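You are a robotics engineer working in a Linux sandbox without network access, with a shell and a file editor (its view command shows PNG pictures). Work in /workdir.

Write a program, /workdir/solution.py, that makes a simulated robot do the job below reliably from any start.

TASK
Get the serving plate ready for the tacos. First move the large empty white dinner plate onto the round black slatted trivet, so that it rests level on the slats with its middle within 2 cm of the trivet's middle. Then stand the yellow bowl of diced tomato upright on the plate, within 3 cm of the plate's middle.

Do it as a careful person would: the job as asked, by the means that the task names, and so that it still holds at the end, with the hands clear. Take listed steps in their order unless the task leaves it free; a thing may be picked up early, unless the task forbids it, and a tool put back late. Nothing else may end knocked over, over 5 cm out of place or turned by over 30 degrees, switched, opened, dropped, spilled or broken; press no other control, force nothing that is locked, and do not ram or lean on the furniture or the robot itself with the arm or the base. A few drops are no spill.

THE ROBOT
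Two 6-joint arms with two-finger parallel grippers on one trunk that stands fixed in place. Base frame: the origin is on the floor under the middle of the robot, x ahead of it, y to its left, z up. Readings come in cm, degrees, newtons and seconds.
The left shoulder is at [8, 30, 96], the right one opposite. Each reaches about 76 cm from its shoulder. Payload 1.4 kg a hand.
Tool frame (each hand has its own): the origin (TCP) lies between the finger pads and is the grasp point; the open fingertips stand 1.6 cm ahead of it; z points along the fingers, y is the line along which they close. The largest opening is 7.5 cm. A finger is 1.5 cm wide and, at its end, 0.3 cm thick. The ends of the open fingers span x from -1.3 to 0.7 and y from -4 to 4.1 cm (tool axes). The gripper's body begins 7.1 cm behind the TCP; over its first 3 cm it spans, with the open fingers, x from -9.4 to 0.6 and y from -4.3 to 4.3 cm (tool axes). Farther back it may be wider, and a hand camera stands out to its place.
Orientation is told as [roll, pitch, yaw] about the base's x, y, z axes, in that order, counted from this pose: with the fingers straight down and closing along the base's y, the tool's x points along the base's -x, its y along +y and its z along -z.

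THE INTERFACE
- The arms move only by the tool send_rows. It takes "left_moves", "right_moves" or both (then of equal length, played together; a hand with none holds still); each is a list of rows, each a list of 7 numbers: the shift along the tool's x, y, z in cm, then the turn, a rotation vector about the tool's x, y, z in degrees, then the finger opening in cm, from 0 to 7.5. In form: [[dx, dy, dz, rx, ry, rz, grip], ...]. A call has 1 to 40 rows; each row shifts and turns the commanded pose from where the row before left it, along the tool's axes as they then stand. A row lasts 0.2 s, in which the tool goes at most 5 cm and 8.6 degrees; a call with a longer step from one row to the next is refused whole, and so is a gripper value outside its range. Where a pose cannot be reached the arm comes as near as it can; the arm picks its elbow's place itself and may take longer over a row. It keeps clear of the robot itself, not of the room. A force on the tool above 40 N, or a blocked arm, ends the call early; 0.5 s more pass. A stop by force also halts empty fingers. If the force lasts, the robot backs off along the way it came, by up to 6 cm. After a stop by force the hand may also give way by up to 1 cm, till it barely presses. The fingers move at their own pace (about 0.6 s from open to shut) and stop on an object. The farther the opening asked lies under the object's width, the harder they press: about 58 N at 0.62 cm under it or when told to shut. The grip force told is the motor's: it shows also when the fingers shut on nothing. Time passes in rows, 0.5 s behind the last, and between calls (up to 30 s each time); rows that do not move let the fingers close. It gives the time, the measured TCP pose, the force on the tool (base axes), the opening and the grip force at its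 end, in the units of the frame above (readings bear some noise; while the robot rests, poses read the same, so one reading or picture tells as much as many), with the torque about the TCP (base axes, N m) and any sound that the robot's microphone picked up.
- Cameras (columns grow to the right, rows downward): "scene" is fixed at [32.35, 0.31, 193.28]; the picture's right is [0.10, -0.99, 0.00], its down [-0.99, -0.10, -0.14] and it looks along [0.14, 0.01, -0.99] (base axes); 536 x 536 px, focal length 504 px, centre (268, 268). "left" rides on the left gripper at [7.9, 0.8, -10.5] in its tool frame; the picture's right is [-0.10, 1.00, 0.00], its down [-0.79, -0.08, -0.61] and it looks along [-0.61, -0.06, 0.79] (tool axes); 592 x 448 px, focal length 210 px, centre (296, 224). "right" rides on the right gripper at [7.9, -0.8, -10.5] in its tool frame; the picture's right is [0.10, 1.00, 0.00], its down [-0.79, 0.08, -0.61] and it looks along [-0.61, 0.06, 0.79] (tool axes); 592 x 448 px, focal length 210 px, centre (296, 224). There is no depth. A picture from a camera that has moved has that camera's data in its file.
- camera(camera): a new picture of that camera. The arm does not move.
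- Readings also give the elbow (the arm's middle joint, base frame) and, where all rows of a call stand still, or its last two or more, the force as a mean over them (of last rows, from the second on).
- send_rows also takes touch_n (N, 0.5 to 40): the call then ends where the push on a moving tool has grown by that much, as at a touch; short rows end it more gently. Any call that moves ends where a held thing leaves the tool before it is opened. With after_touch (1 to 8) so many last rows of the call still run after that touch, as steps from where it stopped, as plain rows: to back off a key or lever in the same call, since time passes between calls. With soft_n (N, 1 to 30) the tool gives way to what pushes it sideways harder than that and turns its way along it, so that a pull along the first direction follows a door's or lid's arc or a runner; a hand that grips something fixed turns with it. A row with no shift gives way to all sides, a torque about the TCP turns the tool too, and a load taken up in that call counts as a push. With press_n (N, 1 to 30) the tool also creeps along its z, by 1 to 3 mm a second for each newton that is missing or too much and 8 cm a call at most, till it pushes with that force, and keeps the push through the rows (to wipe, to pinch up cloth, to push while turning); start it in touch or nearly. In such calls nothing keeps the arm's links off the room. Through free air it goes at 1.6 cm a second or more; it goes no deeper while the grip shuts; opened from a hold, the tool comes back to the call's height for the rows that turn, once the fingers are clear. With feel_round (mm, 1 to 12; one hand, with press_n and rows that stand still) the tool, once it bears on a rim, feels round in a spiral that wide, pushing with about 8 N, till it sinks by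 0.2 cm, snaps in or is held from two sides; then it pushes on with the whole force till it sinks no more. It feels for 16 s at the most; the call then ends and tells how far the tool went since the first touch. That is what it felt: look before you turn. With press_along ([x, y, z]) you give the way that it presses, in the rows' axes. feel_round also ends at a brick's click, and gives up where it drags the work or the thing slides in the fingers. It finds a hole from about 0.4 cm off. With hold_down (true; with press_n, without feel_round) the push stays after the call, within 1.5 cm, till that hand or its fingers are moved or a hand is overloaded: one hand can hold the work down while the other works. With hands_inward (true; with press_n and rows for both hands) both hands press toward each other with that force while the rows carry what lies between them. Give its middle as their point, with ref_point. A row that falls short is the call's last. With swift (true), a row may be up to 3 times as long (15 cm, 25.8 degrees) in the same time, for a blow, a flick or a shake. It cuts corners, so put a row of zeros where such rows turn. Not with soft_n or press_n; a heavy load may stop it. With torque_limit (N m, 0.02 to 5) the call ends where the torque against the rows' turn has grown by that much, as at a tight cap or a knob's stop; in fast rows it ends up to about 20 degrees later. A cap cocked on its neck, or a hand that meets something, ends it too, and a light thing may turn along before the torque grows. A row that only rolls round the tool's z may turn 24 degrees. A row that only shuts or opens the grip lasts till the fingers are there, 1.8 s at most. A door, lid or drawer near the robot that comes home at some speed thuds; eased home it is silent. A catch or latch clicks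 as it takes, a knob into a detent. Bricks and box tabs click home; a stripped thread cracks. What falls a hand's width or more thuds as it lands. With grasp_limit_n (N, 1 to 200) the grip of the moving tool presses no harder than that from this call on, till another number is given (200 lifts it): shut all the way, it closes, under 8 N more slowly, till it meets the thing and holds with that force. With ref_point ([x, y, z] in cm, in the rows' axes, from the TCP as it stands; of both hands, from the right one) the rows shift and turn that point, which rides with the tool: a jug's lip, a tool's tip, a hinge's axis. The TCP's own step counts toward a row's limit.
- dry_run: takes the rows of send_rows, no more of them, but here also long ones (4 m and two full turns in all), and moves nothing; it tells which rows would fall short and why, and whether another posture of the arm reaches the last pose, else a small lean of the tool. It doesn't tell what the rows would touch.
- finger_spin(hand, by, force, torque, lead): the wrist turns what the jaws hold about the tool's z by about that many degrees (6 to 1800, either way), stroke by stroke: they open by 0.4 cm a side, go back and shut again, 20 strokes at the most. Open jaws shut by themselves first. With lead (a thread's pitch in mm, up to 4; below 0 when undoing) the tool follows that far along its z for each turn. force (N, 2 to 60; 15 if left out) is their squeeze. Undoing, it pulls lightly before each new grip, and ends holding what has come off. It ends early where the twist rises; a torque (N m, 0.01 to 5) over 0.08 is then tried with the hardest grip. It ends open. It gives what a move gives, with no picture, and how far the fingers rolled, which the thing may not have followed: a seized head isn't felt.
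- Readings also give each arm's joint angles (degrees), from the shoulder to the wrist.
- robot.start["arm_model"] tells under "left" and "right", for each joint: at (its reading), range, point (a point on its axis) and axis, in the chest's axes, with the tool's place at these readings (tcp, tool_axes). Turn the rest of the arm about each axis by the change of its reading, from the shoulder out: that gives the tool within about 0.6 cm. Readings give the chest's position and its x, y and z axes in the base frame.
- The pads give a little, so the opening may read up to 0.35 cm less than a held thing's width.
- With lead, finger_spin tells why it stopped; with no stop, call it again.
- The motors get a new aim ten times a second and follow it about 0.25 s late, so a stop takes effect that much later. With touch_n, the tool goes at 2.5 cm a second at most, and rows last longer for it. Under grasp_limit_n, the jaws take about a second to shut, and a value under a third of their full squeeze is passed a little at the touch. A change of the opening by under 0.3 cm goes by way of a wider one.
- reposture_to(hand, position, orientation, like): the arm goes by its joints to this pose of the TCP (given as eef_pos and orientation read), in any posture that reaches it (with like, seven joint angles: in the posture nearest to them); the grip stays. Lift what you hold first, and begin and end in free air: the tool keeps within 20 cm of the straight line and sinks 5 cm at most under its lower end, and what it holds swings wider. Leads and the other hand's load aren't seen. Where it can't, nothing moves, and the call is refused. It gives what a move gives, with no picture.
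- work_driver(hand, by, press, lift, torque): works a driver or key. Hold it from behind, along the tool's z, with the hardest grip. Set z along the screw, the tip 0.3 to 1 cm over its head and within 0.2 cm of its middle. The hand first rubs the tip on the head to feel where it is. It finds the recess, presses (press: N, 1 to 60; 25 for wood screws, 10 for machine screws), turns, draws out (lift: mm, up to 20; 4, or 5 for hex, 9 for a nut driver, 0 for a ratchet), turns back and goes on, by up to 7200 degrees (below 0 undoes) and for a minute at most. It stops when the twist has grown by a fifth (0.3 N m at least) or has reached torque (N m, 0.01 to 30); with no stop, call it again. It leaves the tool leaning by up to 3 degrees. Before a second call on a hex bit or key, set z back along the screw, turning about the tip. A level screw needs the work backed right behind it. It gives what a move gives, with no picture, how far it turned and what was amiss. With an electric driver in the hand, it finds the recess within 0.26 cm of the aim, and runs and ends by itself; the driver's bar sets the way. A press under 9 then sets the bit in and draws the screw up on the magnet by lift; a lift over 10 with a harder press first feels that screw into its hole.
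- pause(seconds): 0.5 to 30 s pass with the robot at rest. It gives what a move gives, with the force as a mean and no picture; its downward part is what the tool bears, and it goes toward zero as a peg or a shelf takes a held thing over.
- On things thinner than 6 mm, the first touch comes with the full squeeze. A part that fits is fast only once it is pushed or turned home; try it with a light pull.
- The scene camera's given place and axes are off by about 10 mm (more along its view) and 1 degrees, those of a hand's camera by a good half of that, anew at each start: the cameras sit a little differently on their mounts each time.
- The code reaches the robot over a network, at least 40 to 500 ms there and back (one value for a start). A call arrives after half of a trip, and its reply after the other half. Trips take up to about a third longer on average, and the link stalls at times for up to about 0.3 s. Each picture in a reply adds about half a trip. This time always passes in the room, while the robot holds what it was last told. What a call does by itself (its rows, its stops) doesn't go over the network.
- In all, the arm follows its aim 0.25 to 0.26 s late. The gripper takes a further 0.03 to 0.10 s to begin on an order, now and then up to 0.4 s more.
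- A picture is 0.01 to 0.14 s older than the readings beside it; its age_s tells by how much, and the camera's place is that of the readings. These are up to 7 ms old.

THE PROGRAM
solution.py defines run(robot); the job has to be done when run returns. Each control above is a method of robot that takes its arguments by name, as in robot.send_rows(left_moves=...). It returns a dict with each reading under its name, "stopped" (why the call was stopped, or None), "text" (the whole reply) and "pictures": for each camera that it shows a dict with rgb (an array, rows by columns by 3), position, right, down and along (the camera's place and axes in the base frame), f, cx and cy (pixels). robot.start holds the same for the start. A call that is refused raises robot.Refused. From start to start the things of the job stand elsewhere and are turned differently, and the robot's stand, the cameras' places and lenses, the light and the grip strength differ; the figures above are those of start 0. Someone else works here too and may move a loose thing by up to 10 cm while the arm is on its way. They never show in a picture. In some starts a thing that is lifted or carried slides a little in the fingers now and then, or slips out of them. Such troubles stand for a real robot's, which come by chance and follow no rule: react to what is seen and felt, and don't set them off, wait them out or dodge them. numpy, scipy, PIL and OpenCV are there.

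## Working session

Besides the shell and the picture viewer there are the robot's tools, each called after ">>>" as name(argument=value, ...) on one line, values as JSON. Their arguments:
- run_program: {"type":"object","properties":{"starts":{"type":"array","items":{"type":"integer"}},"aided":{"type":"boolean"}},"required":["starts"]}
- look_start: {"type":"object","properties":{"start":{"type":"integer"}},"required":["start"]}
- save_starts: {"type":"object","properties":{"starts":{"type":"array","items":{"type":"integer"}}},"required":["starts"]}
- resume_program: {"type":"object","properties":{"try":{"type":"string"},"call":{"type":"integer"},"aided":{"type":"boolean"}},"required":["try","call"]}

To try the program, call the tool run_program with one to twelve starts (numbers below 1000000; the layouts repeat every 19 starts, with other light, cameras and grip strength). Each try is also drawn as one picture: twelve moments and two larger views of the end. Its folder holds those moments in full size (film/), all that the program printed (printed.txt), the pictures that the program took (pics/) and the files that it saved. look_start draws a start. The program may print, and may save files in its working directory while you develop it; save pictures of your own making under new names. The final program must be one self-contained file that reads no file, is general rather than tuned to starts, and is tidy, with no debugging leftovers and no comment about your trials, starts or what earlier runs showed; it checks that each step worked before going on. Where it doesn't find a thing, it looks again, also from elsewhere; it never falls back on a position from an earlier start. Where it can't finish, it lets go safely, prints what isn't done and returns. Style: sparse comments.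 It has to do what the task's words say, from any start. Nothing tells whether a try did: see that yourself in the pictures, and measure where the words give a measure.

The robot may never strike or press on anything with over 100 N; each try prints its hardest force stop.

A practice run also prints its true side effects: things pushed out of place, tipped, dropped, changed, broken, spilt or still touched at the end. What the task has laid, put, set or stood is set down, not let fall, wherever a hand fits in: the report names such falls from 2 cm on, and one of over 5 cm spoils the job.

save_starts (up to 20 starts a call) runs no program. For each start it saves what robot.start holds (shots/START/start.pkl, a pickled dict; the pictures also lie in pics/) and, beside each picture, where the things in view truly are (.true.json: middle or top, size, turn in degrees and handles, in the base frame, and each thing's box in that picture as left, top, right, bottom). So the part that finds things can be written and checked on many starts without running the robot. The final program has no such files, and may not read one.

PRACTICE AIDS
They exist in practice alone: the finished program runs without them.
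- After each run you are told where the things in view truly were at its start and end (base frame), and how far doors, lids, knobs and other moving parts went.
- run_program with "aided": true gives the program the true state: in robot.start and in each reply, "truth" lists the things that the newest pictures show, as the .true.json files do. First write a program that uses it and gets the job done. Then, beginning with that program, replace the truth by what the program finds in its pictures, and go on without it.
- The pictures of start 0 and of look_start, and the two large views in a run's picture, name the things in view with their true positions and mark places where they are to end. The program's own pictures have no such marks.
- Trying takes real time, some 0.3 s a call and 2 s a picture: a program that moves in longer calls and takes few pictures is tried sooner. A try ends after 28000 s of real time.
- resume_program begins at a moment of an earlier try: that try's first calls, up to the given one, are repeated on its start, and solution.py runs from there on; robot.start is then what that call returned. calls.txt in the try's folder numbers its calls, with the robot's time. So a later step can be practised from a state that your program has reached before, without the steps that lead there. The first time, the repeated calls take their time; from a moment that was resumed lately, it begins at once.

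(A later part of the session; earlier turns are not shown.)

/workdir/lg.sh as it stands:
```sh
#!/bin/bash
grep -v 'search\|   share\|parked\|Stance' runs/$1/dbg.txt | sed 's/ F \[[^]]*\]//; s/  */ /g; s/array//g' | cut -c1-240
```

>>> run_program(starts=[16,35,4,17,2,1,3,5,7,9,10,11], aided=true)

```text
start 16: the program ran to its end; ended at 86 s after 65 calls; force stops 0; side effects: none; picture: runs/014_start16/film.png
truly, at the start (base frame, cm): dinner plate middle [49.1, -20.3, 91.2], turned -90.0 degrees; trivet middle [41.0, 6.6, 90.8], turned -89.0 degrees; tomato bowl middle [44.9, 29.5, 92.6], turned -159.0 degrees; packet drawer middle [54.6, -33.9, 74.2], slid to 0.0 (shut 0.0, open 34.0); utensil drawer middle [54.6, 50.6, 74.2], slid to 0.0 (shut 0.0, open 34.0); linen drawer middle [54.6, 8.4, 74.2], slid to 0.0 (shut 0.0, open 34.0); small bowl middle [67.0, 54.5, 92.0], turned -90.0 degrees
truly, at the end (base frame, cm): dinner plate middle [41.4, 6.6, 92.8], turned -59.0 degrees; tomato bowl middle [42.5, 6.4, 94.7], turned 164.0 degrees; packet drawer middle [54.6, -33.9, 74.2], slid to 0.0 (shut 0.0, open 34.0); black air fryer plug middle [64.0, -53.8, 106.2], turned -180.0 degrees
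truly, parts that move: packet drawer slides from 0 (shut) to 340 (open) mm: 0 at the start, 0 to 0 on the way, 0 at the end; utensil drawer slides from 0 (shut) to 340 (open) mm: 0 at the start, 0 to 0 on the way, 0 at the end; linen drawer slides from 0 (shut) to 340 (open) mm: 0 at the start, 0 to 0 on the way, 0 at the end; lid release button slides from 0 (shut) to 4 (open) mm: -0 at the start, -0 to -0 on the way, -0 at the end; cook button slides from 0 (shut) to 2 (open) mm: -0 at the start, -0 to -0 on the way, -0 at the end
Done: the plate is on the trivet and the bowl stands on the plate.

start 35: the program ran to its end; ended at 102 s after 71 calls; force stops 0; side effects: none; picture: runs/014_start35/film.png
truly, at the start (base frame, cm): dinner plate middle [49.1, -20.3, 91.2], turned -90.0 degrees; trivet middle [41.0, 6.6, 90.8], turned -89.0 degrees; tomato bowl middle [44.9, 29.5, 92.6], turned -159.0 degrees; packet drawer middle [54.6, -33.9, 74.2], slid to 0.0 (shut 0.0, open 34.0); utensil drawer middle [54.6, 50.6, 74.2], slid to 0.0 (shut 0.0, open 34.0); linen drawer middle [54.6, 8.4, 74.2], slid to 0.0 (shut 0.0, open 34.0); small bowl middle [67.0, 54.5, 92.0], turned -90.0 degrees
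truly, at the end (base frame, cm): dinner plate middle [41.5, 6.8, 92.8], turned -57.0 degrees; trivet middle [41.0, 6.6, 90.8], turned -89.0 degrees; tomato bowl middle [42.4, 6.3, 94.7], turned 156.0 degrees; packet drawer middle [54.6, -33.9, 74.2], slid to 0.0 (shut 0.0, open 34.0); black air fryer plug middle [64.0, -53.8, 106.2], turned -180.0 degrees
truly, parts that move: packet drawer slides from 0 (shut) to 340 (open) mm: 0 at the start, 0 to 0 on the way, 0 at the end; utensil drawer slides from 0 (shut) to 340 (open) mm: 0 at the start, 0 to 0 on the way, 0 at the end; linen drawer slides from 0 (shut) to 340 (open) mm: 0 at the start, 0 to 0 on the way, 0 at the end; lid release button slides from 0 (shut) to 4 (open) mm: -0 at the start, -0 to -0 on the way, -0 at the end
Setback: the plate is not where it was
Done: the plate is on the trivet and the bowl stands on the plate.

start 4: the program ran to its end; ended at 83 s after 63 calls; force stops 0; side effects: none; picture: runs/014_start4/film.png
truly, at the start (base frame, cm): dinner plate middle [47.0, -34.1, 91.2], turned -84.0 degrees; trivet middle [43.2, -1.5, 90.8], turned 132.0 degrees; tomato bowl middle [50.8, 26.3, 92.6], turned -102.0 degrees; utensil drawer middle [54.6, 45.6, 74.2], slid to 0.0 (shut 0.0, open 34.0); black air fryer plug middle [64.0, -58.8, 106.2], turned -180.0 degrees; packet drawer middle [54.6, -38.9, 74.2], slid to 0.0 (shut 0.0, open 34.0)
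truly, at the end (base frame, cm): dinner plate middle [43.4, -1.5, 92.8], turned -45.0 degrees; tomato bowl middle [43.8, 0.0, 94.7], turned -140.0 degrees; packet drawer middle [54.6, -38.9, 74.2], slid to 0.0 (shut 0.0, open 34.0); black air fryer plug middle [64.0, -58.8, 106.2], turned -180.0 degrees
truly, parts that move: utensil drawer slides from 0 (shut) to 340 (open) mm: 0 at the start, 0 to 0 on the way, 0 at the end; packet drawer slides from 0 (shut) to 340 (open) mm: 0 at the start, 0 to 0 on the way, 0 at the end; linen drawer slides from 0 (shut) to 340 (open) mm: 0 at the start, 0 to 0 on the way, 0 at the end; lid release button slides from 0 (shut) to 4 (open) mm: -0 at the start, -0 to -0 on the way, -0 at the end
Done: the plate is on the trivet and the bowl stands on the plate.

start 17: the program ran to its end; ended at 99 s after 75 calls; force stops 0; side effects: none; picture: runs/014_start17/film.png
truly, at the start (base frame, cm): dinner plate middle [51.4, -15.7, 91.2], turned 174.0 degrees; trivet middle [54.5, 17.0, 90.8], turned 80.0 degrees; tomato bowl middle [51.6, 37.9, 92.6], turned 117.0 degrees; packet drawer middle [59.6, -28.9, 74.2], slid to 0.0 (shut 0.0, open 34.0); linen drawer middle [59.6, 13.4, 74.2], slid to 0.0 (shut 0.0, open 34.0); utensil drawer middle [59.6, 55.6, 74.2], slid to 0.0 (shut 0.0, open 34.0)
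truly, at the end (base frame, cm): dinner plate middle [54.9, 16.9, 92.8], turned -156.0 degrees; tomato bowl middle [55.7, 17.0, 94.7], turned 88.0 degrees
truly, parts that move: packet drawer slides from 0 (shut) to 340 (open) mm: 0 at the start, 0 to 0 on the way, 0 at the end; linen drawer slides from 0 (shut) to 340 (open) mm: 0 at the start, 0 to 0 on the way, 0 at the end; utensil drawer slides from 0 (shut) to 340 (open) mm: 0 at the start, 0 to 0 on the way, 0 at the end; lid release button slides from 0 (shut) to 4 (open) mm: -0 at the start, -0 to -0 on the way, -0 at the end; cook button slides from 0 (shut) to 2 (open) mm: -0 at the start, -0 to -0 on the way, -0 at the end
Done: the plate is on the trivet and the bowl stands on the plate.

start 2: the program ran to its end; ended at 85 s after 65 calls; force stops 0; side effects: spilled 9 ml or g; something was spilt; picture: runs/014_start2/film.png
truly, at the start (base frame, cm): dinner plate middle [52.3, -35.3, 91.2], turned 73.0 degrees; trivet middle [47.5, -2.0, 90.8], turned 124.0 degrees; tomato bowl middle [46.1, 18.7, 92.6], turned 140.0 degrees; packet drawer middle [59.6, -38.9, 74.2], slid to 0.0 (shut 0.0, open 34.0); utensil drawer middle [59.6, 45.6, 74.2], slid to 0.0 (shut 0.0, open 34.0); linen drawer middle [59.6, 3.4, 74.2], slid to 0.0 (shut 0.0, open 34.0)
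truly, at the end (base frame, cm): dinner plate middle [48.0, -1.9, 92.8], turned 113.0 degrees; tomato bowl middle [48.5, -0.7, 94.7], turned 110.0 degrees
truly, parts that move: packet drawer slides from 0 (shut) to 340 (open) mm: 0 at the start, 0 to 0 on the way, 0 at the end; utensil drawer slides from 0 (shut) to 340 (open) mm: 0 at the start, 0 to 0 on the way, 0 at the end; linen drawer slides from 0 (shut) to 340 (open) mm: 0 at the start, 0 to 0 on the way, 0 at the end; lid release button slides from 0 (shut) to 4 (open) mm: -0 at the start, -0 to -0 on the way, -0 at the end; cook button slides from 0 (shut) to 2 (open) mm: -0 at the start, -0 to -0 on the way, -0 at the end
Done: the plate is on the trivet and the bowl stands on the plate.

start 1: the program ran to its end; ended at 90 s after 64 calls; force stops 0; side effects: none; picture: runs/014_start1/film.png
truly, at the start (base frame, cm): dinner plate middle [52.3, -28.8, 91.2], turned 14.0 degrees; trivet middle [49.9, 7.9, 90.8], turned 71.0 degrees; tomato bowl middle [51.3, 30.1, 92.6], turned 29.0 degrees; packet drawer middle [59.6, -28.9, 74.2], slid to 0.0 (shut 0.0, open 34.0); linen drawer middle [59.6, 13.4, 74.2], slid to 0.0 (shut 0.0, open 34.0); utensil drawer middle [59.6, 55.6, 74.2], slid to 0.0 (shut 0.0, open 34.0)
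truly, at the end (base frame, cm): dinner plate middle [49.7, 7.9, 92.8], turned 46.0 degrees; trivet middle [49.9, 7.9, 90.8], turned 71.0 degrees; tomato bowl middle [49.8, 8.0, 94.7], turned 1.0 degrees; packet drawer middle [59.6, -28.9, 74.2], slid to 0.0 (shut 0.0, open 34.0); black air fryer plug middle [69.0, -48.8, 106.2], turned -180.0 degrees
truly, parts that move: packet drawer slides from 0 (shut) to 340 (open) mm: 0 at the start, 0 to 0 on the way, 0 at the end; linen drawer slides from 0 (shut) to 340 (open) mm: 0 at the start, 0 to 0 on the way, 0 at the end; utensil drawer slides from 0 (shut) to 340 (open) mm: 0 at the start, 0 to 0 on the way, 0 at the end; lid release button slides from 0 (shut) to 4 (open) mm: -0 at the start, -0 to -0 on the way, -0 at the end; cook button slides from 0 (shut) to 2 (open) mm: -0 at the start, -0 to -0 on the way, -0 at the end
Done: the plate is on the trivet and the bowl stands on the plate.

start 3: the program ran to its end; ended at 85 s after 66 calls; force stops 0; side effects: none; picture: runs/014_start3/film.png
truly, at the start (base frame, cm): dinner plate middle [51.2, -31.9, 91.2], turned 94.0 degrees; trivet middle [55.1, 3.7, 90.8], turned 130.0 degrees; tomato bowl middle [52.8, 30.7, 92.6], turned 137.0 degrees; packet drawer middle [59.6, -33.9, 74.2], slid to 0.0 (shut 0.0, open 34.0); utensil drawer middle [59.6, 50.6, 74.2], slid to 0.0 (shut 0.0, open 34.0); linen drawer middle [59.6, 8.4, 74.2], slid to 0.0 (shut 0.0, open 34.0)
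truly, at the end (base frame, cm): dinner plate middle [54.9, 4.0, 92.8], turned 129.0 degrees; tomato bowl middle [54.7, 3.7, 94.7], turned 99.0 degrees
truly, parts that move: packet drawer slides from 0 (shut) to 340 (open) mm: 0 at the start, 0 to 0 on the way, 0 at the end; utensil drawer slides from 0 (shut) to 340 (open) mm: 0 at the start, 0 to 0 on the way, 0 at the end; linen drawer slides from 0 (shut) to 340 (open) mm: 0 at the start, 0 to 0 on the way, 0 at the end; lid release button slides from 0 (shut) to 4 (open) mm: -0 at the start, -0 to -0 on the way, -0 at the end; cook button slides from 0 (shut) to 2 (open) mm: -0 at the start, -0 to -0 on the way, -0 at the end; warm button slides from 0 (shut) to 2 (open) mm: -0 at the start, -0 to -0 on the way, -0 at the end
Done: the plate is on the trivet and the bowl stands on the plate.

start 5: the program ran to its end; ended at 90 s after 66 calls; force stops 0; side effects: none; picture: runs/014_start5/film.png
truly, at the start (base frame, cm): dinner plate middle [55.2, -27.7, 91.2], turned -2.0 degrees; trivet middle [55.2, 4.5, 90.8], turned 104.0 degrees; tomato bowl middle [55.4, 26.2, 92.6], turned -180.0 degrees; utensil drawer middle [64.6, 50.6, 74.2], slid to 0.0 (shut 0.0, open 34.0); linen drawer middle [64.6, 8.4, 74.2], slid to 0.0 (shut 0.0, open 34.0); packet drawer middle [64.6, -33.9, 74.2], slid to 0.0 (shut 0.0, open 34.0); small bowl middle [77.0, 54.5, 92.0], turned -90.0 degrees
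truly, at the end (base frame, cm): dinner plate middle [55.2, 4.3, 92.8], turned 26.0 degrees; tomato bowl middle [54.4, 5.6, 94.7], turned 130.0 degrees
truly, parts that move: utensil drawer slides from 0 (shut) to 340 (open) mm: 0 at the start, 0 to 0 on the way, 0 at the end; linen drawer slides from 0 (shut) to 340 (open) mm: 0 at the start, 0 to 0 on the way, 0 at the end; packet drawer slides from 0 (shut) to 340 (open) mm: 0 at the start, 0 to 0 on the way, 0 at the end; lid release button slides from 0 (shut) to 4 (open) mm: -0 at the start, -0 to -0 on the way, -0 at the end; cook button slides from 0 (shut) to 2 (open) mm: -0 at the start, -0 to -0 on the way, -0 at the end
While clearing: a pose was out of reach
While clearing: a pose was out of reach
While clearing: a pose was out of reach
While clearing: a pose was out of reach
Done: the plate is on the trivet and the bowl stands on the plate.

start 7: the program ran to its end; ended at 111 s after 63 calls; force stops 0; side effects: none; picture: runs/014_start7/film.png
truly, at the start (base frame, cm): dinner plate middle [47.1, -29.1, 91.2], turned -166.0 degrees; trivet middle [52.8, -0.4, 90.8], turned -100.0 degrees; tomato bowl middle [42.9, 31.8, 92.6], turned 87.0 degrees; utensil drawer middle [54.6, 50.6, 74.2], slid to 0.0 (shut 0.0, open 34.0); linen drawer middle [54.6, 8.4, 74.2], slid to 0.0 (shut 0.0, open 34.0); packet drawer middle [54.6, -33.9, 74.2], slid to 0.0 (shut 0.0, open 34.0)
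truly, at the end (base frame, cm): dinner plate middle [52.7, 0.0, 92.8], turned -136.0 degrees; tomato bowl middle [51.9, 1.3, 94.7], turned 58.0 degrees; packet drawer middle [54.6, -33.9, 74.2], slid to 0.0 (shut 0.0, open 34.0); black air fryer plug middle [64.0, -53.8, 106.2], turned -180.0 degrees
truly, parts that move: utensil drawer slides from 0 (shut) to 340 (open) mm: 0 at the start, 0 to 0 on the way, 0 at the end; linen drawer slides from 0 (shut) to 340 (open) mm: 0 at the start, 0 to 0 on the way, 0 at the end; packet drawer slides from 0 (shut) to 340 (open) mm: 0 at the start, 0 to 0 on the way, 0 at the end; cook button slides from 0 (shut) to 2 (open) mm: -0 at the start, -0 to -0 on the way, -0 at the end; lid release button slides from 0 (shut) to 4 (open) mm: -0 at the start, -0 to -0 on the way, -0 at the end; warm button slides from 0 (shut) to 2 (open) mm: -0 at the start, -0 to -0 on the way, -0 at the end
Done: the plate is on the trivet and the bowl stands on the plate.

start 9: the program ran to its end; ended at 84 s after 63 calls; force stops 0; side effects: none; picture: runs/014_start9/film.png
truly, at the start (base frame, cm): dinner plate middle [46.3, -17.1, 91.2], turned -175.0 degrees; trivet middle [44.8, 8.5, 90.8], turned -13.0 degrees; tomato bowl middle [55.6, 27.7, 92.6], turned -78.0 degrees; packet drawer middle [54.6, -28.9, 74.2], slid to 0.0 (shut 0.0, open 34.0); linen drawer middle [54.6, 13.4, 74.2], slid to 0.0 (shut 0.0, open 34.0); utensil drawer middle [54.6, 55.6, 74.2], slid to 0.0 (shut 0.0, open 34.0)
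truly, at the end (base frame, cm): dinner plate middle [45.1, 8.4, 92.8], turned -151.0 degrees; tomato bowl middle [45.1, 9.5, 94.7], turned -112.0 degrees; black air fryer plug middle [64.0, -48.8, 106.2], turned -180.0 degrees; packet drawer middle [54.6, -28.9, 74.2], slid to 0.0 (shut 0.0, open 34.0)
truly, parts that move: packet drawer slides from 0 (shut) to 340 (open) mm: 0 at the start, 0 to 0 on the way, 0 at the end; linen drawer slides from 0 (shut) to 340 (open) mm: 0 at the start, 0 to 0 on the way, 0 at the end; utensil drawer slides from 0 (shut) to 340 (open) mm: 0 at the start, 0 to 0 on the way, 0 at the end; lid release button slides from 0 (shut) to 4 (open) mm: -0 at the start, -0 to -0 on the way, -0 at the end; cook button slides from 0 (shut) to 2 (open) mm: -0 at the start, -0 to -0 on the way, -0 at the end; warm button slides from 0 (shut) to 2 (open) mm: -0 at the start, -0 to -0 on the way, -0 at the end
Done: the plate is on the trivet and the bowl stands on the plate.

start 10: the program ran to its end; ended at 81 s after 63 calls; force stops 0; side effects: none; picture: runs/014_start10/film.png
truly, at the start (base frame, cm): dinner plate middle [48.0, -21.4, 91.2], turned -9.0 degrees; trivet middle [51.2, 8.7, 90.8], turned -24.0 degrees; tomato bowl middle [57.0, 28.8, 92.6], turned -14.0 degrees; packet drawer middle [54.6, -33.9, 74.2], slid to 0.0 (shut 0.0, open 34.0); utensil drawer middle [54.6, 50.6, 74.2], slid to 0.0 (shut 0.0, open 34.0); linen drawer middle [54.6, 8.4, 74.2], slid to 0.0 (shut 0.0, open 34.0); small bowl middle [67.0, 54.5, 92.0], turned -90.0 degrees
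truly, at the end (base frame, cm): dinner plate middle [51.2, 8.7, 92.8], turned 19.0 degrees; tomato bowl middle [51.1, 8.3, 94.7], turned -47.0 degrees; packet drawer middle [54.6, -33.9, 74.2], slid to 0.0 (shut 0.0, open 34.0); black air fryer plug middle [64.0, -53.8, 106.2], turned -180.0 degrees; utensil drawer middle [54.6, 50.6, 74.2], slid to 0.0 (shut 0.0, open 34.0)
truly, parts that move: packet drawer slides from 0 (shut) to 340 (open) mm: 0 at the start, 0 to 0 on the way, 0 at the end; utensil drawer slides from 0 (shut) to 340 (open) mm: 0 at the start, 0 to 0 on the way, 0 at the end; linen drawer slides from 0 (shut) to 340 (open) mm: 0 at the start, 0 to 0 on the way, 0 at the end; cook button slides from 0 (shut) to 2 (open) mm: -0 at the start, -0 to -0 on the way, -0 at the end; lid release button slides from 0 (shut) to 4 (open) mm: -0 at the start, -0 to -0 on the way, -0 at the end; warm button slides from 0 (shut) to 2 (open) mm: -0 at the start, -0 to -0 on the way, -0 at the end
Done: the plate is on the trivet and the bowl stands on the plate.

start 11: the program ran to its end; ended at 99 s after 66 calls; force stops 0; side effects: none; picture: runs/014_start11/film.png
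truly, at the start (base frame, cm): dinner plate middle [53.5, -31.7, 91.2], turned 0.0 degrees; trivet middle [47.5, -5.3, 90.8], turned 150.0 degrees; tomato bowl middle [63.1, 34.4, 92.6], turned 172.0 degrees; packet drawer middle [59.6, -38.9, 74.2], slid to 0.0 (shut 0.0, open 34.0); utensil drawer middle [59.6, 45.6, 74.2], slid to 0.0 (shut 0.0, open 34.0); linen drawer middle [59.6, 3.4, 74.2], slid to 0.0 (shut 0.0, open 34.0)
truly, at the end (base frame, cm): dinner plate middle [47.9, -5.3, 92.8], turned 37.0 degrees; tomato bowl middle [48.3, -4.0, 94.7], turned 126.0 degrees
truly, parts that move: packet drawer slides from 0 (shut) to 340 (open) mm: 0 at the start, 0 to 0 on the way, 0 at the end; utensil drawer slides from 0 (shut) to 340 (open) mm: 0 at the start, 0 to 0 on the way, 0 at the end; linen drawer slides from 0 (shut) to 340 (open) mm: 0 at the start, 0 to 0 on the way, 0 at the end; lid release button slides from 0 (shut) to 4 (open) mm: -0 at the start, -0 to -0 on the way, -0 at the end; cook button slides from 0 (shut) to 2 (open) mm: -0 at the start, -0 to -0 on the way, -0 at the end
Done: the plate is on the trivet and the bowl stands on the plate.
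```

```bash
cd /workdir; ./lg.sh 014_start2 | tail -32; echo; ./lg.sh 014_start5 | tail -22
```

```text
 19.9 p5 view3 [ 42.79 -30.6 92.67] lag [ 0.26 -0. 0.13] p 22.1 w 3.51 share 0.56 d [ 0.05 -0.01 -0. ] tilt 0.2 err [-0.07 -0.3 -0.1 ] ('P', [52.3, -35.3, 91.2], 0)
 23.1 p5 shut [ 43.05 -30.5 92.45] lag [-0.13 -0.02 -0.04] p 18.6 w 0.44
 25.6 p6 inspect [ 42.78 -30.1 93.59] lag [ 0.33 -0.11 3.56] p 8.7 w 0.44 share 0.43 moved [-0.01 -0.07 0.09] n [0.32 0.43] miss [-0.17 -0.09 0.21] err [ 0.19 -0.35 -0.1 ] ('P', [52.4, -35.0, 93.0], 1)
 27.2 p7 inspect [ 42.63 -30.11 94.74] lag [ 0.46 -0.04 3.92] p 8.7 w 0.44 share 0.42 moved [-0.03 -0.13 0.06] n [0.42 0.45] miss [0.03 0.08 0.5 ] err [ 0.19 -0.43 -0.09] ('P', [52.2, -35.1, 94.2], 1)
 30.2 p8 inspect [ 39.45 -19.99 94.86] lag [ 0.41 -0.08 3.36] p 8.8 w 0.33 share 0.42 moved [-0.17 0.15 -0.17] n [1.05 0.92] miss [ 0.22 -0.36 0.57] err [-0.55 0.02 -0.06] ('P', [50.7, -22.4, 94.1], 2)
 30.2 p9 track 0.96 offset [-1.82 -0.02 -0.09] togo [-3.24 20.46] [1.27 0.04 0.03] [ 1.23 0.1 -0.05] ('T', [47.5, -2.0, 90.8], 0)
 33.1 p10 inspect [ 37.53 -13.47 95.06] lag [0.54 0.29 3.31] p 8.0 w 0.33 share 0.42 moved [-0.09 0.24 -0.05] n [0.11 0.69] miss [ 0.29 -0.1 0.27] err [-0.62 -0.02 -0.06] ('P', [49.0, -13.6, 94.4], 1)
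 33.1 p11 track 0.96 offset [-1.78 -0.15 -0.09] togo [-1.43 11.61] [1.16 0.13 0.03] [ 1.23 0.15 -0.05] ('T', [47.5, -2.0, 90.8], 0)
 36.0 p12 inspect [36.64 -4.69 95.43] lag [0.67 0.54 3.72] p 7.4 w 0.33 share 0.43 moved [ 0.06 -0.04 0.08] n [-0.49 -0.54] miss [ 0.21 0.24 -0.3 ] err [-0.69 -0.08 0.1 ] ('P', [48.0, -2.4, 94.8], 1)
 36.0 p13 track 0.96 offset [-1.74 -0.26 -0.09] togo [-0.37 0.45] [1.06 0.18 0.3 ] [ 1.18 0.23 -0.05] ('T', [47.5, -2.0, 90.8], 0)
 37.4 p14 inspect [36.53 -4.52 94.61] lag [0.71 0.6 4.03] p 8.4 w 0.33 share 0.41 moved [-0.17 0.16 0.01] n [0.25 0.62] miss [0.52 0.09 0.31] err [-0.77 0.01 0.2 ] ('P', [47.8, -2.1, 93.7], 2)
 40.2 p14 landed [36.78 -4.25 94.2 ] lag [ 0.23 -0.09 -0.41] p 15.7 w 0.3
 40.2 p15 landing miss [ 0.36 -0.17 -0. ] ('P', [48.0, -1.9, 93.0], 2) ('T', [47.5, -2.0, 90.8], 0)
 45.8 p16 after [31.52 -5.72 98.09] lag [0.19 0.36 0.7 ] p 24.4 w 3.51 share 0.71 [ 0.72 -0.25 0.21] tilt 0.5 ('P', [48.0, -1.9, 92.8], 0) ('T', [47.5, -2.0, 90.8], 0) ('B', [46.1, 18.7, 92.6], 0)
 50.4 p17 survey (('T', [47.5, -2.0, 90.8], 0), ([ 1.18, 0.23, -0.05])) (('P', [48.0, -1.9, 92.8], 0), ([ 0.99, 0.24, -0.1 ])) (('B', [46.1, 18.7, 92.6], 0), ([ 0.81, 0.57, -0.07]))
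 50.4 p17 route bowl 2.18 left None
 53.5 p18 view0 [ 38.1 21.85 105.05] lag [ 0.11 -0.3 0. ] p 70.6 w 3.18 share 0.88 d [-0.76 -0.58 0.89] tilt 1.7 err [ 0.05 -0.02 0.82] ('B', [46.1, 18.7, 92.6], 0)
 55.0 p19 view1 [ 39.09 20.94 102.4 ] lag [ 0.14 -0.08 -0.43] p 70.4 w 3.18 share 0.88 d [-0.02 -0.16 -0.57] tilt 0.4 err [0.14 0.06 0.27] ('B', [46.1, 18.7, 92.6], 0)
 56.6 p20 view2 [39.98 20.53 99.1 ] lag [-0.06 -0.04 -0.45] p 69.9 w 3.18 share 0.87 d [-0.06 0. -0.14] tilt 0.4 err [0.12 0.04 0.19] ('B', [46.1, 18.7, 92.6], 0)
 58.9 p21 view3 [41.23 20.07 94.71] lag [-0.09 0.08 -0.38] p 70.4 w 3.18 share 0.74 d [-0.06 -0.04 -0.25] tilt 0.9 err [ 0.04 0.02 -0.1 ] ('B', [46.1, 18.7, 92.6], 0)
 61.6 p21 shut [41.29 20.14 94.24] lag [-0.21 -0.03 -0.25] p 70.8 w 0.55
 63.6 p22 inspect [41.38 20.24 95.58] lag [ 0.91 -0.26 1.64] p 71.2 w 0.55 share 0.71 moved [-0.25 -0.63 0.1 ] n [-3.99 -2. ] miss [-0.18 0.38 0.43] err [-0.01 -0.1 -0.02] ('B', [46.2, 18.3, 94.0], 4)
 66.6 p24 inspect [ 41.49 20.79 100.14] lag [ 0.85 -0.18 1.07] p 74.0 w 0.55 share 0.73 moved [ 0.26 0.15 -0.8 ] n [ 0.07 -0.44] miss [-0.23 -0.2 0.81] err [0.01 0.02 0.01] ('B', [46.6, 18.9, 97.5], 0)
 68.0 p25 inspect [ 41.33 20.69 100.58] lag [ 0.77 -0.22 1.4 ] p 74.0 w 0.55 share 0.72 moved [ 0.03 -0.05 -0.06] n [-0.03 0.06] miss [-0.11 -0. 0.44] err [ 0.07 -0.13 -0.12] ('B', [46.4, 18.9, 98.0], 1)
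 72.3 p26 inspect [ 44.83 1.87 100.7 ] lag [ 0.85 -0.71 1.33] p 68.3 w 0.44 share 0.64 moved [ 0.88 -1.26 -0.5 ] n [-1.17 2.86] miss [-0.58 0.97 0.26] err [ 0.69 -1.33 -0.35] ('B', [49.2, -1.6, 98.4], 5)
 72.3 p26 plate share 0.31 [-0.16 0.02 0.39] [-0.49 0.53] [ 0.07 -0.29 0.18] [ 0.69 -1.33 -0.35]
 74.5 p27 inspect [44.03 2.88 98.86] lag [ 0.74 -0.58 1.9 ] p 66.3 w 0.44 share 0.63 moved [-0.02 0.04 -0.06] n [-4. 3.04] miss [-0.16 -0.04 0.36] err [ 0.57 -1.28 -0.32] ('B', [48.5, -0.6, 96.7], 8)
 74.5 p27 plate share 0.30 [ 0.02 -0.01 0.07] [-0.65 0.58] [ 0.09 -0.3 0.25] [ 0.57 -1.28 -0.32]
 76.0 p28 inspect [44.04 2.86 98.27] lag [ 0.79 -0.62 1.85] p 66.1 w 0.44 share 0.68 moved [ 0.08 -0.04 -0.05] n [-4.1 3.4] miss [-0.23 0.04 0.23] err [ 0.66 -1.34 -0.33] ('B', [48.5, -0.6, 96.1], 8)
 78.2 p28 landed [43.86 2.95 97.2 ] lag [-0.04 -0.08 -0.05] p 66.5 w 0.44
 81.9 p29 after [ 42.29 4.11 103.2 ] lag [-0.13 -0.05 0.9 ] p 67.4 w 3.15 share 0.66 [ 0.01 0.07 -0.04] tilt 0.8 ('P', [48.0, -1.9, 92.8], 0) ('T', [47.5, -2.0, 90.8], 0) ('B', [48.5, -0.7, 94.7], 0)
 85.2 p30 survey (('T', [47.5, -2.0, 90.8], 0), ([ 1.18, 0.23, -0.05])) (('P', [48.0, -1.9, 92.8], 0), ([ 0.99, 0.24, -0.1 ])) (('B', [48.5, -0.7, 94.7], 0), ([ 1.05, 0.22, -0.02]))

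 35.2 p13 track 0.94 offset [ 0.14 3.56 -0.73] togo [0.05 0.96] [ 1.11 -3.21 0.24] [ 1.16 -3.36 -0.05] ('T', [55.2, 4.5, 90.8], 0)
 37.0 p14 inspect [45.55 2.5 94.28] lag [0.66 0.57 5.24] p 8.1 w 0.5 share 0.42 moved [-0.03 0.05 -0.04] n [-0.43 -0.85] miss [ 0.21 0.16 -0.19] err [ 1.17 0.4 -0.44] ('P', [55.1, 4.1, 94.2], 0)
 40.2 p14 landed [45.68 2.63 93.03] lag [0.08 0.14 0.12] p 16.7 w 0.44
 40.2 p15 landing miss [ 0.06 0.06 -0. ] ('P', [55.2, 4.3, 92.8], 0) ('T', [55.2, 4.5, 90.8], 0)
 45.5 p16 after [40.44 1.52 96.99] lag [-0. 0.35 1.16] p 25.5 w 3.53 share 0.68 [-0.27 -0.34 0.38] tilt 0.7 ('P', [55.2, 4.3, 92.8], 0) ('T', [55.2, 4.5, 90.8], 0) ('B', [55.4, 26.2, 92.6], 0)
 53.9 p17 survey (('T', [55.2, 4.5, 90.8], 0), ([ 1.16, -3.36, -0.05])) (('P', [55.2, 4.3, 92.8], 0), ([ 1.09, -3.22, -0.1 ])) (('B', [55.4, 26.2, 92.6], 0), ([ 1.19, -3.53, -0.07]))
 53.9 p17 route bowl 2.48 left None
 58.0 p18 view0 [ 47.49 24.2 104.95] lag [ 0.19 -0.24 0.1 ] p 70.5 w 3.19 share 0.94 d [-2.09 3.8 -0.28] tilt 3.6 err [-0.9 0.27 -0.36] ('B', [55.4, 26.2, 92.6], 0)
 59.8 p19 view1 [ 47.54 27.3 100.59] lag [-0.03 0.17 0.53] p 71.6 w 3.19 share 0.86 d [ 0.28 0.14 -0.16] tilt 1.2 err [-0.33 0.97 -0.17] ('B', [55.4, 26.2, 92.6], 0)
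 61.6 p20 view2 [48.5 27.23 98.76] lag [ 0.05 0.25 -0.51] p 69.9 w 3.19 share 0.84 d [ 0.02 -0.04 -0.11] tilt 0.2 err [-0.25 0.84 -0.18] ('B', [55.4, 26.2, 92.6], 0)
 64.0 p21 view3 [49.94 27.12 94.48] lag [-0.02 0.23 -0.47] p 70.0 w 3.19 share 0.79 d [ 0. -0.06 -0.15] tilt 0.3 err [-0.24 0.77 -0.32] ('B', [55.4, 26.2, 92.6], 0)
 66.1 p21 shut [49.94 27.2 94.2 ] lag [-0.02 0.09 -0.37] p 70.6 w 0.63
 68.1 p22 inspect [49.92 27.13 95.57] lag [1.04 0.11 1.69] p 70.9 w 0.63 share 0.71 moved [-0.06 -0.52 -0.04] n [-3.26 -2.79] miss [-0.17 0.39 0.38] err [-0.31 0.55 -0.24] ('B', [55.4, 25.7, 94.1], 4)
 71.3 p24 inspect [ 49.89 27.56 100.23] lag [0.94 0.17 1.12] p 73.0 w 0.63 share 0.70 moved [-0. -0. -0.12] n [-0.93 -0.6 ] miss [ 0.03 0.1 -0.07] err [-0.21 0.72 -0.27] ('B', [55.3, 26.0, 98.5], 1)
 76.6 p25 inspect [51.22 9.84 99.94] lag [ 0.85 -0.56 1.39] p 68.6 w 0.63 share 0.66 moved [ 0.57 -1.6 -0.59] n [0.25 2.08] miss [-0.21 1.36 0.4 ] err [ 0.4 -0.89 -0.65] ('B', [54.7, 5.1, 98.4], 4)
 76.6 p25 plate share 0.42 [ 0.31 -0.79 0.41] [-0.97 1.09] [-0.03 0.3 0.04] [ 0.4 -0.89 -0.65]
 78.8 p26 inspect [51.01 10.25 98.51] lag [ 0.98 -0.3 1.65] p 64.5 w 0.63 share 0.64 moved [ 0.02 -0.02 -0.03] n [-3.94 3.95] miss [-0.01 0.34 -0.15] err [ 0.34 -0.8 -0.66] ('B', [54.5, 5.4, 97.4], 9)
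 78.8 p26 plate share 0.41 [ 0.05 0.07 -0.03] [-0.89 1.38] [0.02 0.37 0.01] [ 0.34 -0.8 -0.66]
 80.3 p27 inspect [51.07 10.38 97.81] lag [ 0.97 -0.35 1.57] p 64.8 w 0.63 share 0.64 moved [ 0.08 -0.12 -0.14] n [-3.75 3.88] miss [-0.1 0.39 -0.09] err [ 0.39 -0.88 -0.75] ('B', [54.6, 5.5, 96.6], 9)
 82.4 p27 landed [50.82 10.63 96.31] lag [0.12 0.08 0.06] p 65.6 w 0.63
 86.2 p28 after [ 49.29 11.82 102.11] lag [0.14 0.28 1.21] p 66.4 w 3.23 share 0.68 [0.2 0.33 0.02] tilt 1.7 ('P', [55.2, 4.3, 92.8], 0) ('T', [55.2, 4.5, 90.8], 0) ('B', [54.4, 5.6, 94.7], 0)
 89.5 p29 survey (('T', [55.2, 4.5, 90.8], 0), ([ 1.16, -3.36, -0.05])) (('P', [55.2, 4.3, 92.8], 0), ([ 1.09, -3.23, -0.1 ])) (('B', [54.4, 5.6, 94.7], 0), ([ 1.04, -3.13, -0.02]))
```

View /workdir/runs/014_start2/film.png

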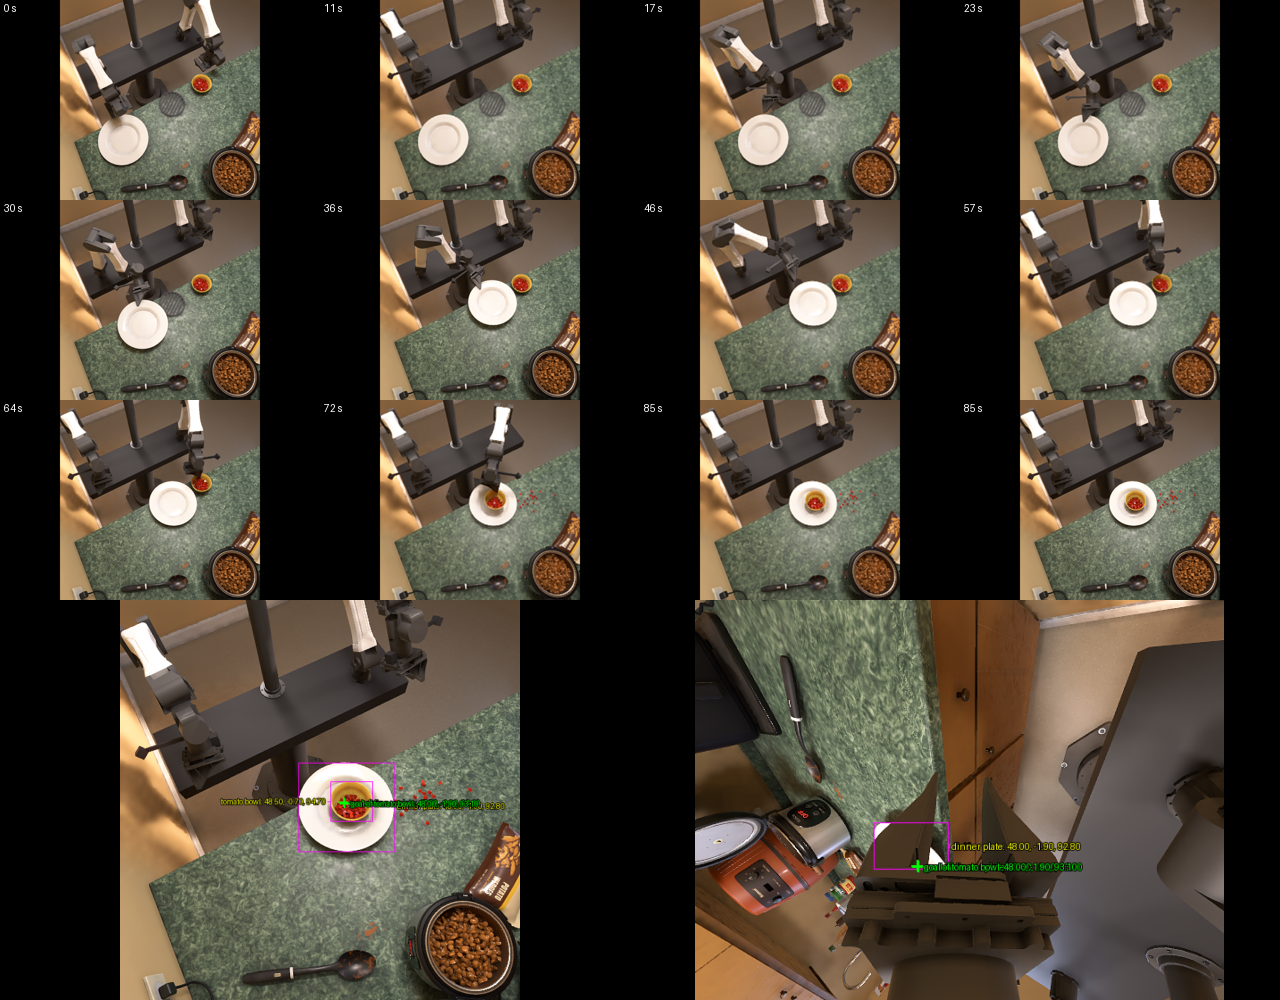

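```bash
cd /workdir; ls runs/014_start2/pics | grep png | tail -14; tail -25 runs/014_start2/calls.txt | cut -c1-200; cat dev.py; cat mont.py
```

```text
043_scene.png
045_left.png
047_left.png
050_left.png
052_left.png
056_left.png
057_scene.png
059_left.png
061_left.png
064_left.png
066_left.png
068_left.png
073_left.png
076_scene.png
41 55.1 s camera
42 56.6 s send_rows
43 56.7 s camera
44 58.9 s send_rows
45 59.0 s camera
46 61.6 s send_rows
47 63.6 s send_rows
48 63.7 s camera
49 63.9 s camera
50 66.6 s send_rows
51 66.7 s camera
52 68.0 s send_rows
53 68.1 s camera
54 72.3 s send_rows
55 72.4 s camera
56 74.5 s send_rows
57 74.5 s camera
58 76.0 s send_rows
59 76.1 s camera
60 78.2 s send_rows
61 80.0 s send_rows
62 81.9 s send_rows
63 82.0 s camera
64 85.2 s send_rows
65 85.2 s camera
import json,cv2,numpy as np,pickle
from mont import mont
np.set_printoptions(precision=2,suppress=True,linewidth=200)
def load(f):
    d=json.load(open(f+'.json'));d={k:(np.array(v) if isinstance(v,list) else v) for k,v in d.items()}
    d['rgb']=cv2.imread(f+'.png')[:,:,::-1].copy();return d
def proj(p,X):
    D=(np.asarray(X)-p['position'])@np.array([p['right'],p['down'],p['along']]).T
    return D[...,:2]/D[...,2:]*p['f']+[p['cx'],p['cy']]
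def circ(c,r,n=120):
    a=np.linspace(0,2*np.pi,n,endpoint=False);return np.array(c)+r*np.c_[np.cos(a),np.sin(a),0*a]
def dots(im,uv,col=(0,0,255),s=1):
    for u in uv:
        if np.all(np.abs(u)<3000): cv2.circle(im,(int(round(u[0]*s)),int(round(u[1]*s))),1,col,-1)
import glob
def runlog(d):
    G=pickle.load(open(d+'/log.pkl','rb'));F=[f[:-4] for f in sorted(glob.glob(d+'/pics/*.png')) if '/000_' not in f]
    for e,f in zip(G,F): e['file']=f;assert f.endswith(e['cam'])
    return G
def pic_of(e,S):
    p=load(e['file'])
    if 'pose' in e:
        p.update(e['pose']);return S.hide(p,*[e['tcp']+q@e['axes'].T for q in S.gripper_parts(e['width'])])
    return S.hide(p)
import sys,cv2,numpy as np
def mont(files,out,cols,scale=1.0,labels=None):
    ims=[cv2.imread(f) if isinstance(f,str) else f for f in files]
    h=max(i.shape[0] for i in ims);w=max(i.shape[1] for i in ims)
    rows=(len(ims)+cols-1)//cols
    M=np.zeros((rows*h,cols*w,3),np.uint8)
    for k,i in enumerate(ims):
        r,c=divmod(k,cols)
        i=i.copy()
        if labels: cv2.putText(i,str(labels[k]),(5,i.shape[0]-8),0,0.8,(0,255,255),2)
        M[r*h:r*h+i.shape[0],c*w:c*w+i.shape[1]]=i
    if scale!=1: M=cv2.resize(M,None,fx=scale,fy=scale,interpolation=cv2.INTER_AREA if scale<1 else cv2.INTER_CUBIC)
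    cv2.imwrite(out,M)
if __name__=='__main__':
    mont(sys.argv[4:],sys.argv[1],int(sys.argv[2]),float(sys.argv[3]),[f.split('/')[-1][:-4] for f in sys.argv[4:]])
```

```bash
cd /workdir; P=runs/014_start2/pics; python3 mont.py a.png 3 0.9 $P/052_left.png $P/056_left.png $P/057_scene.png $P/059_left.png $P/061_left.png $P/064_left.png
```

```text
(no output)
```

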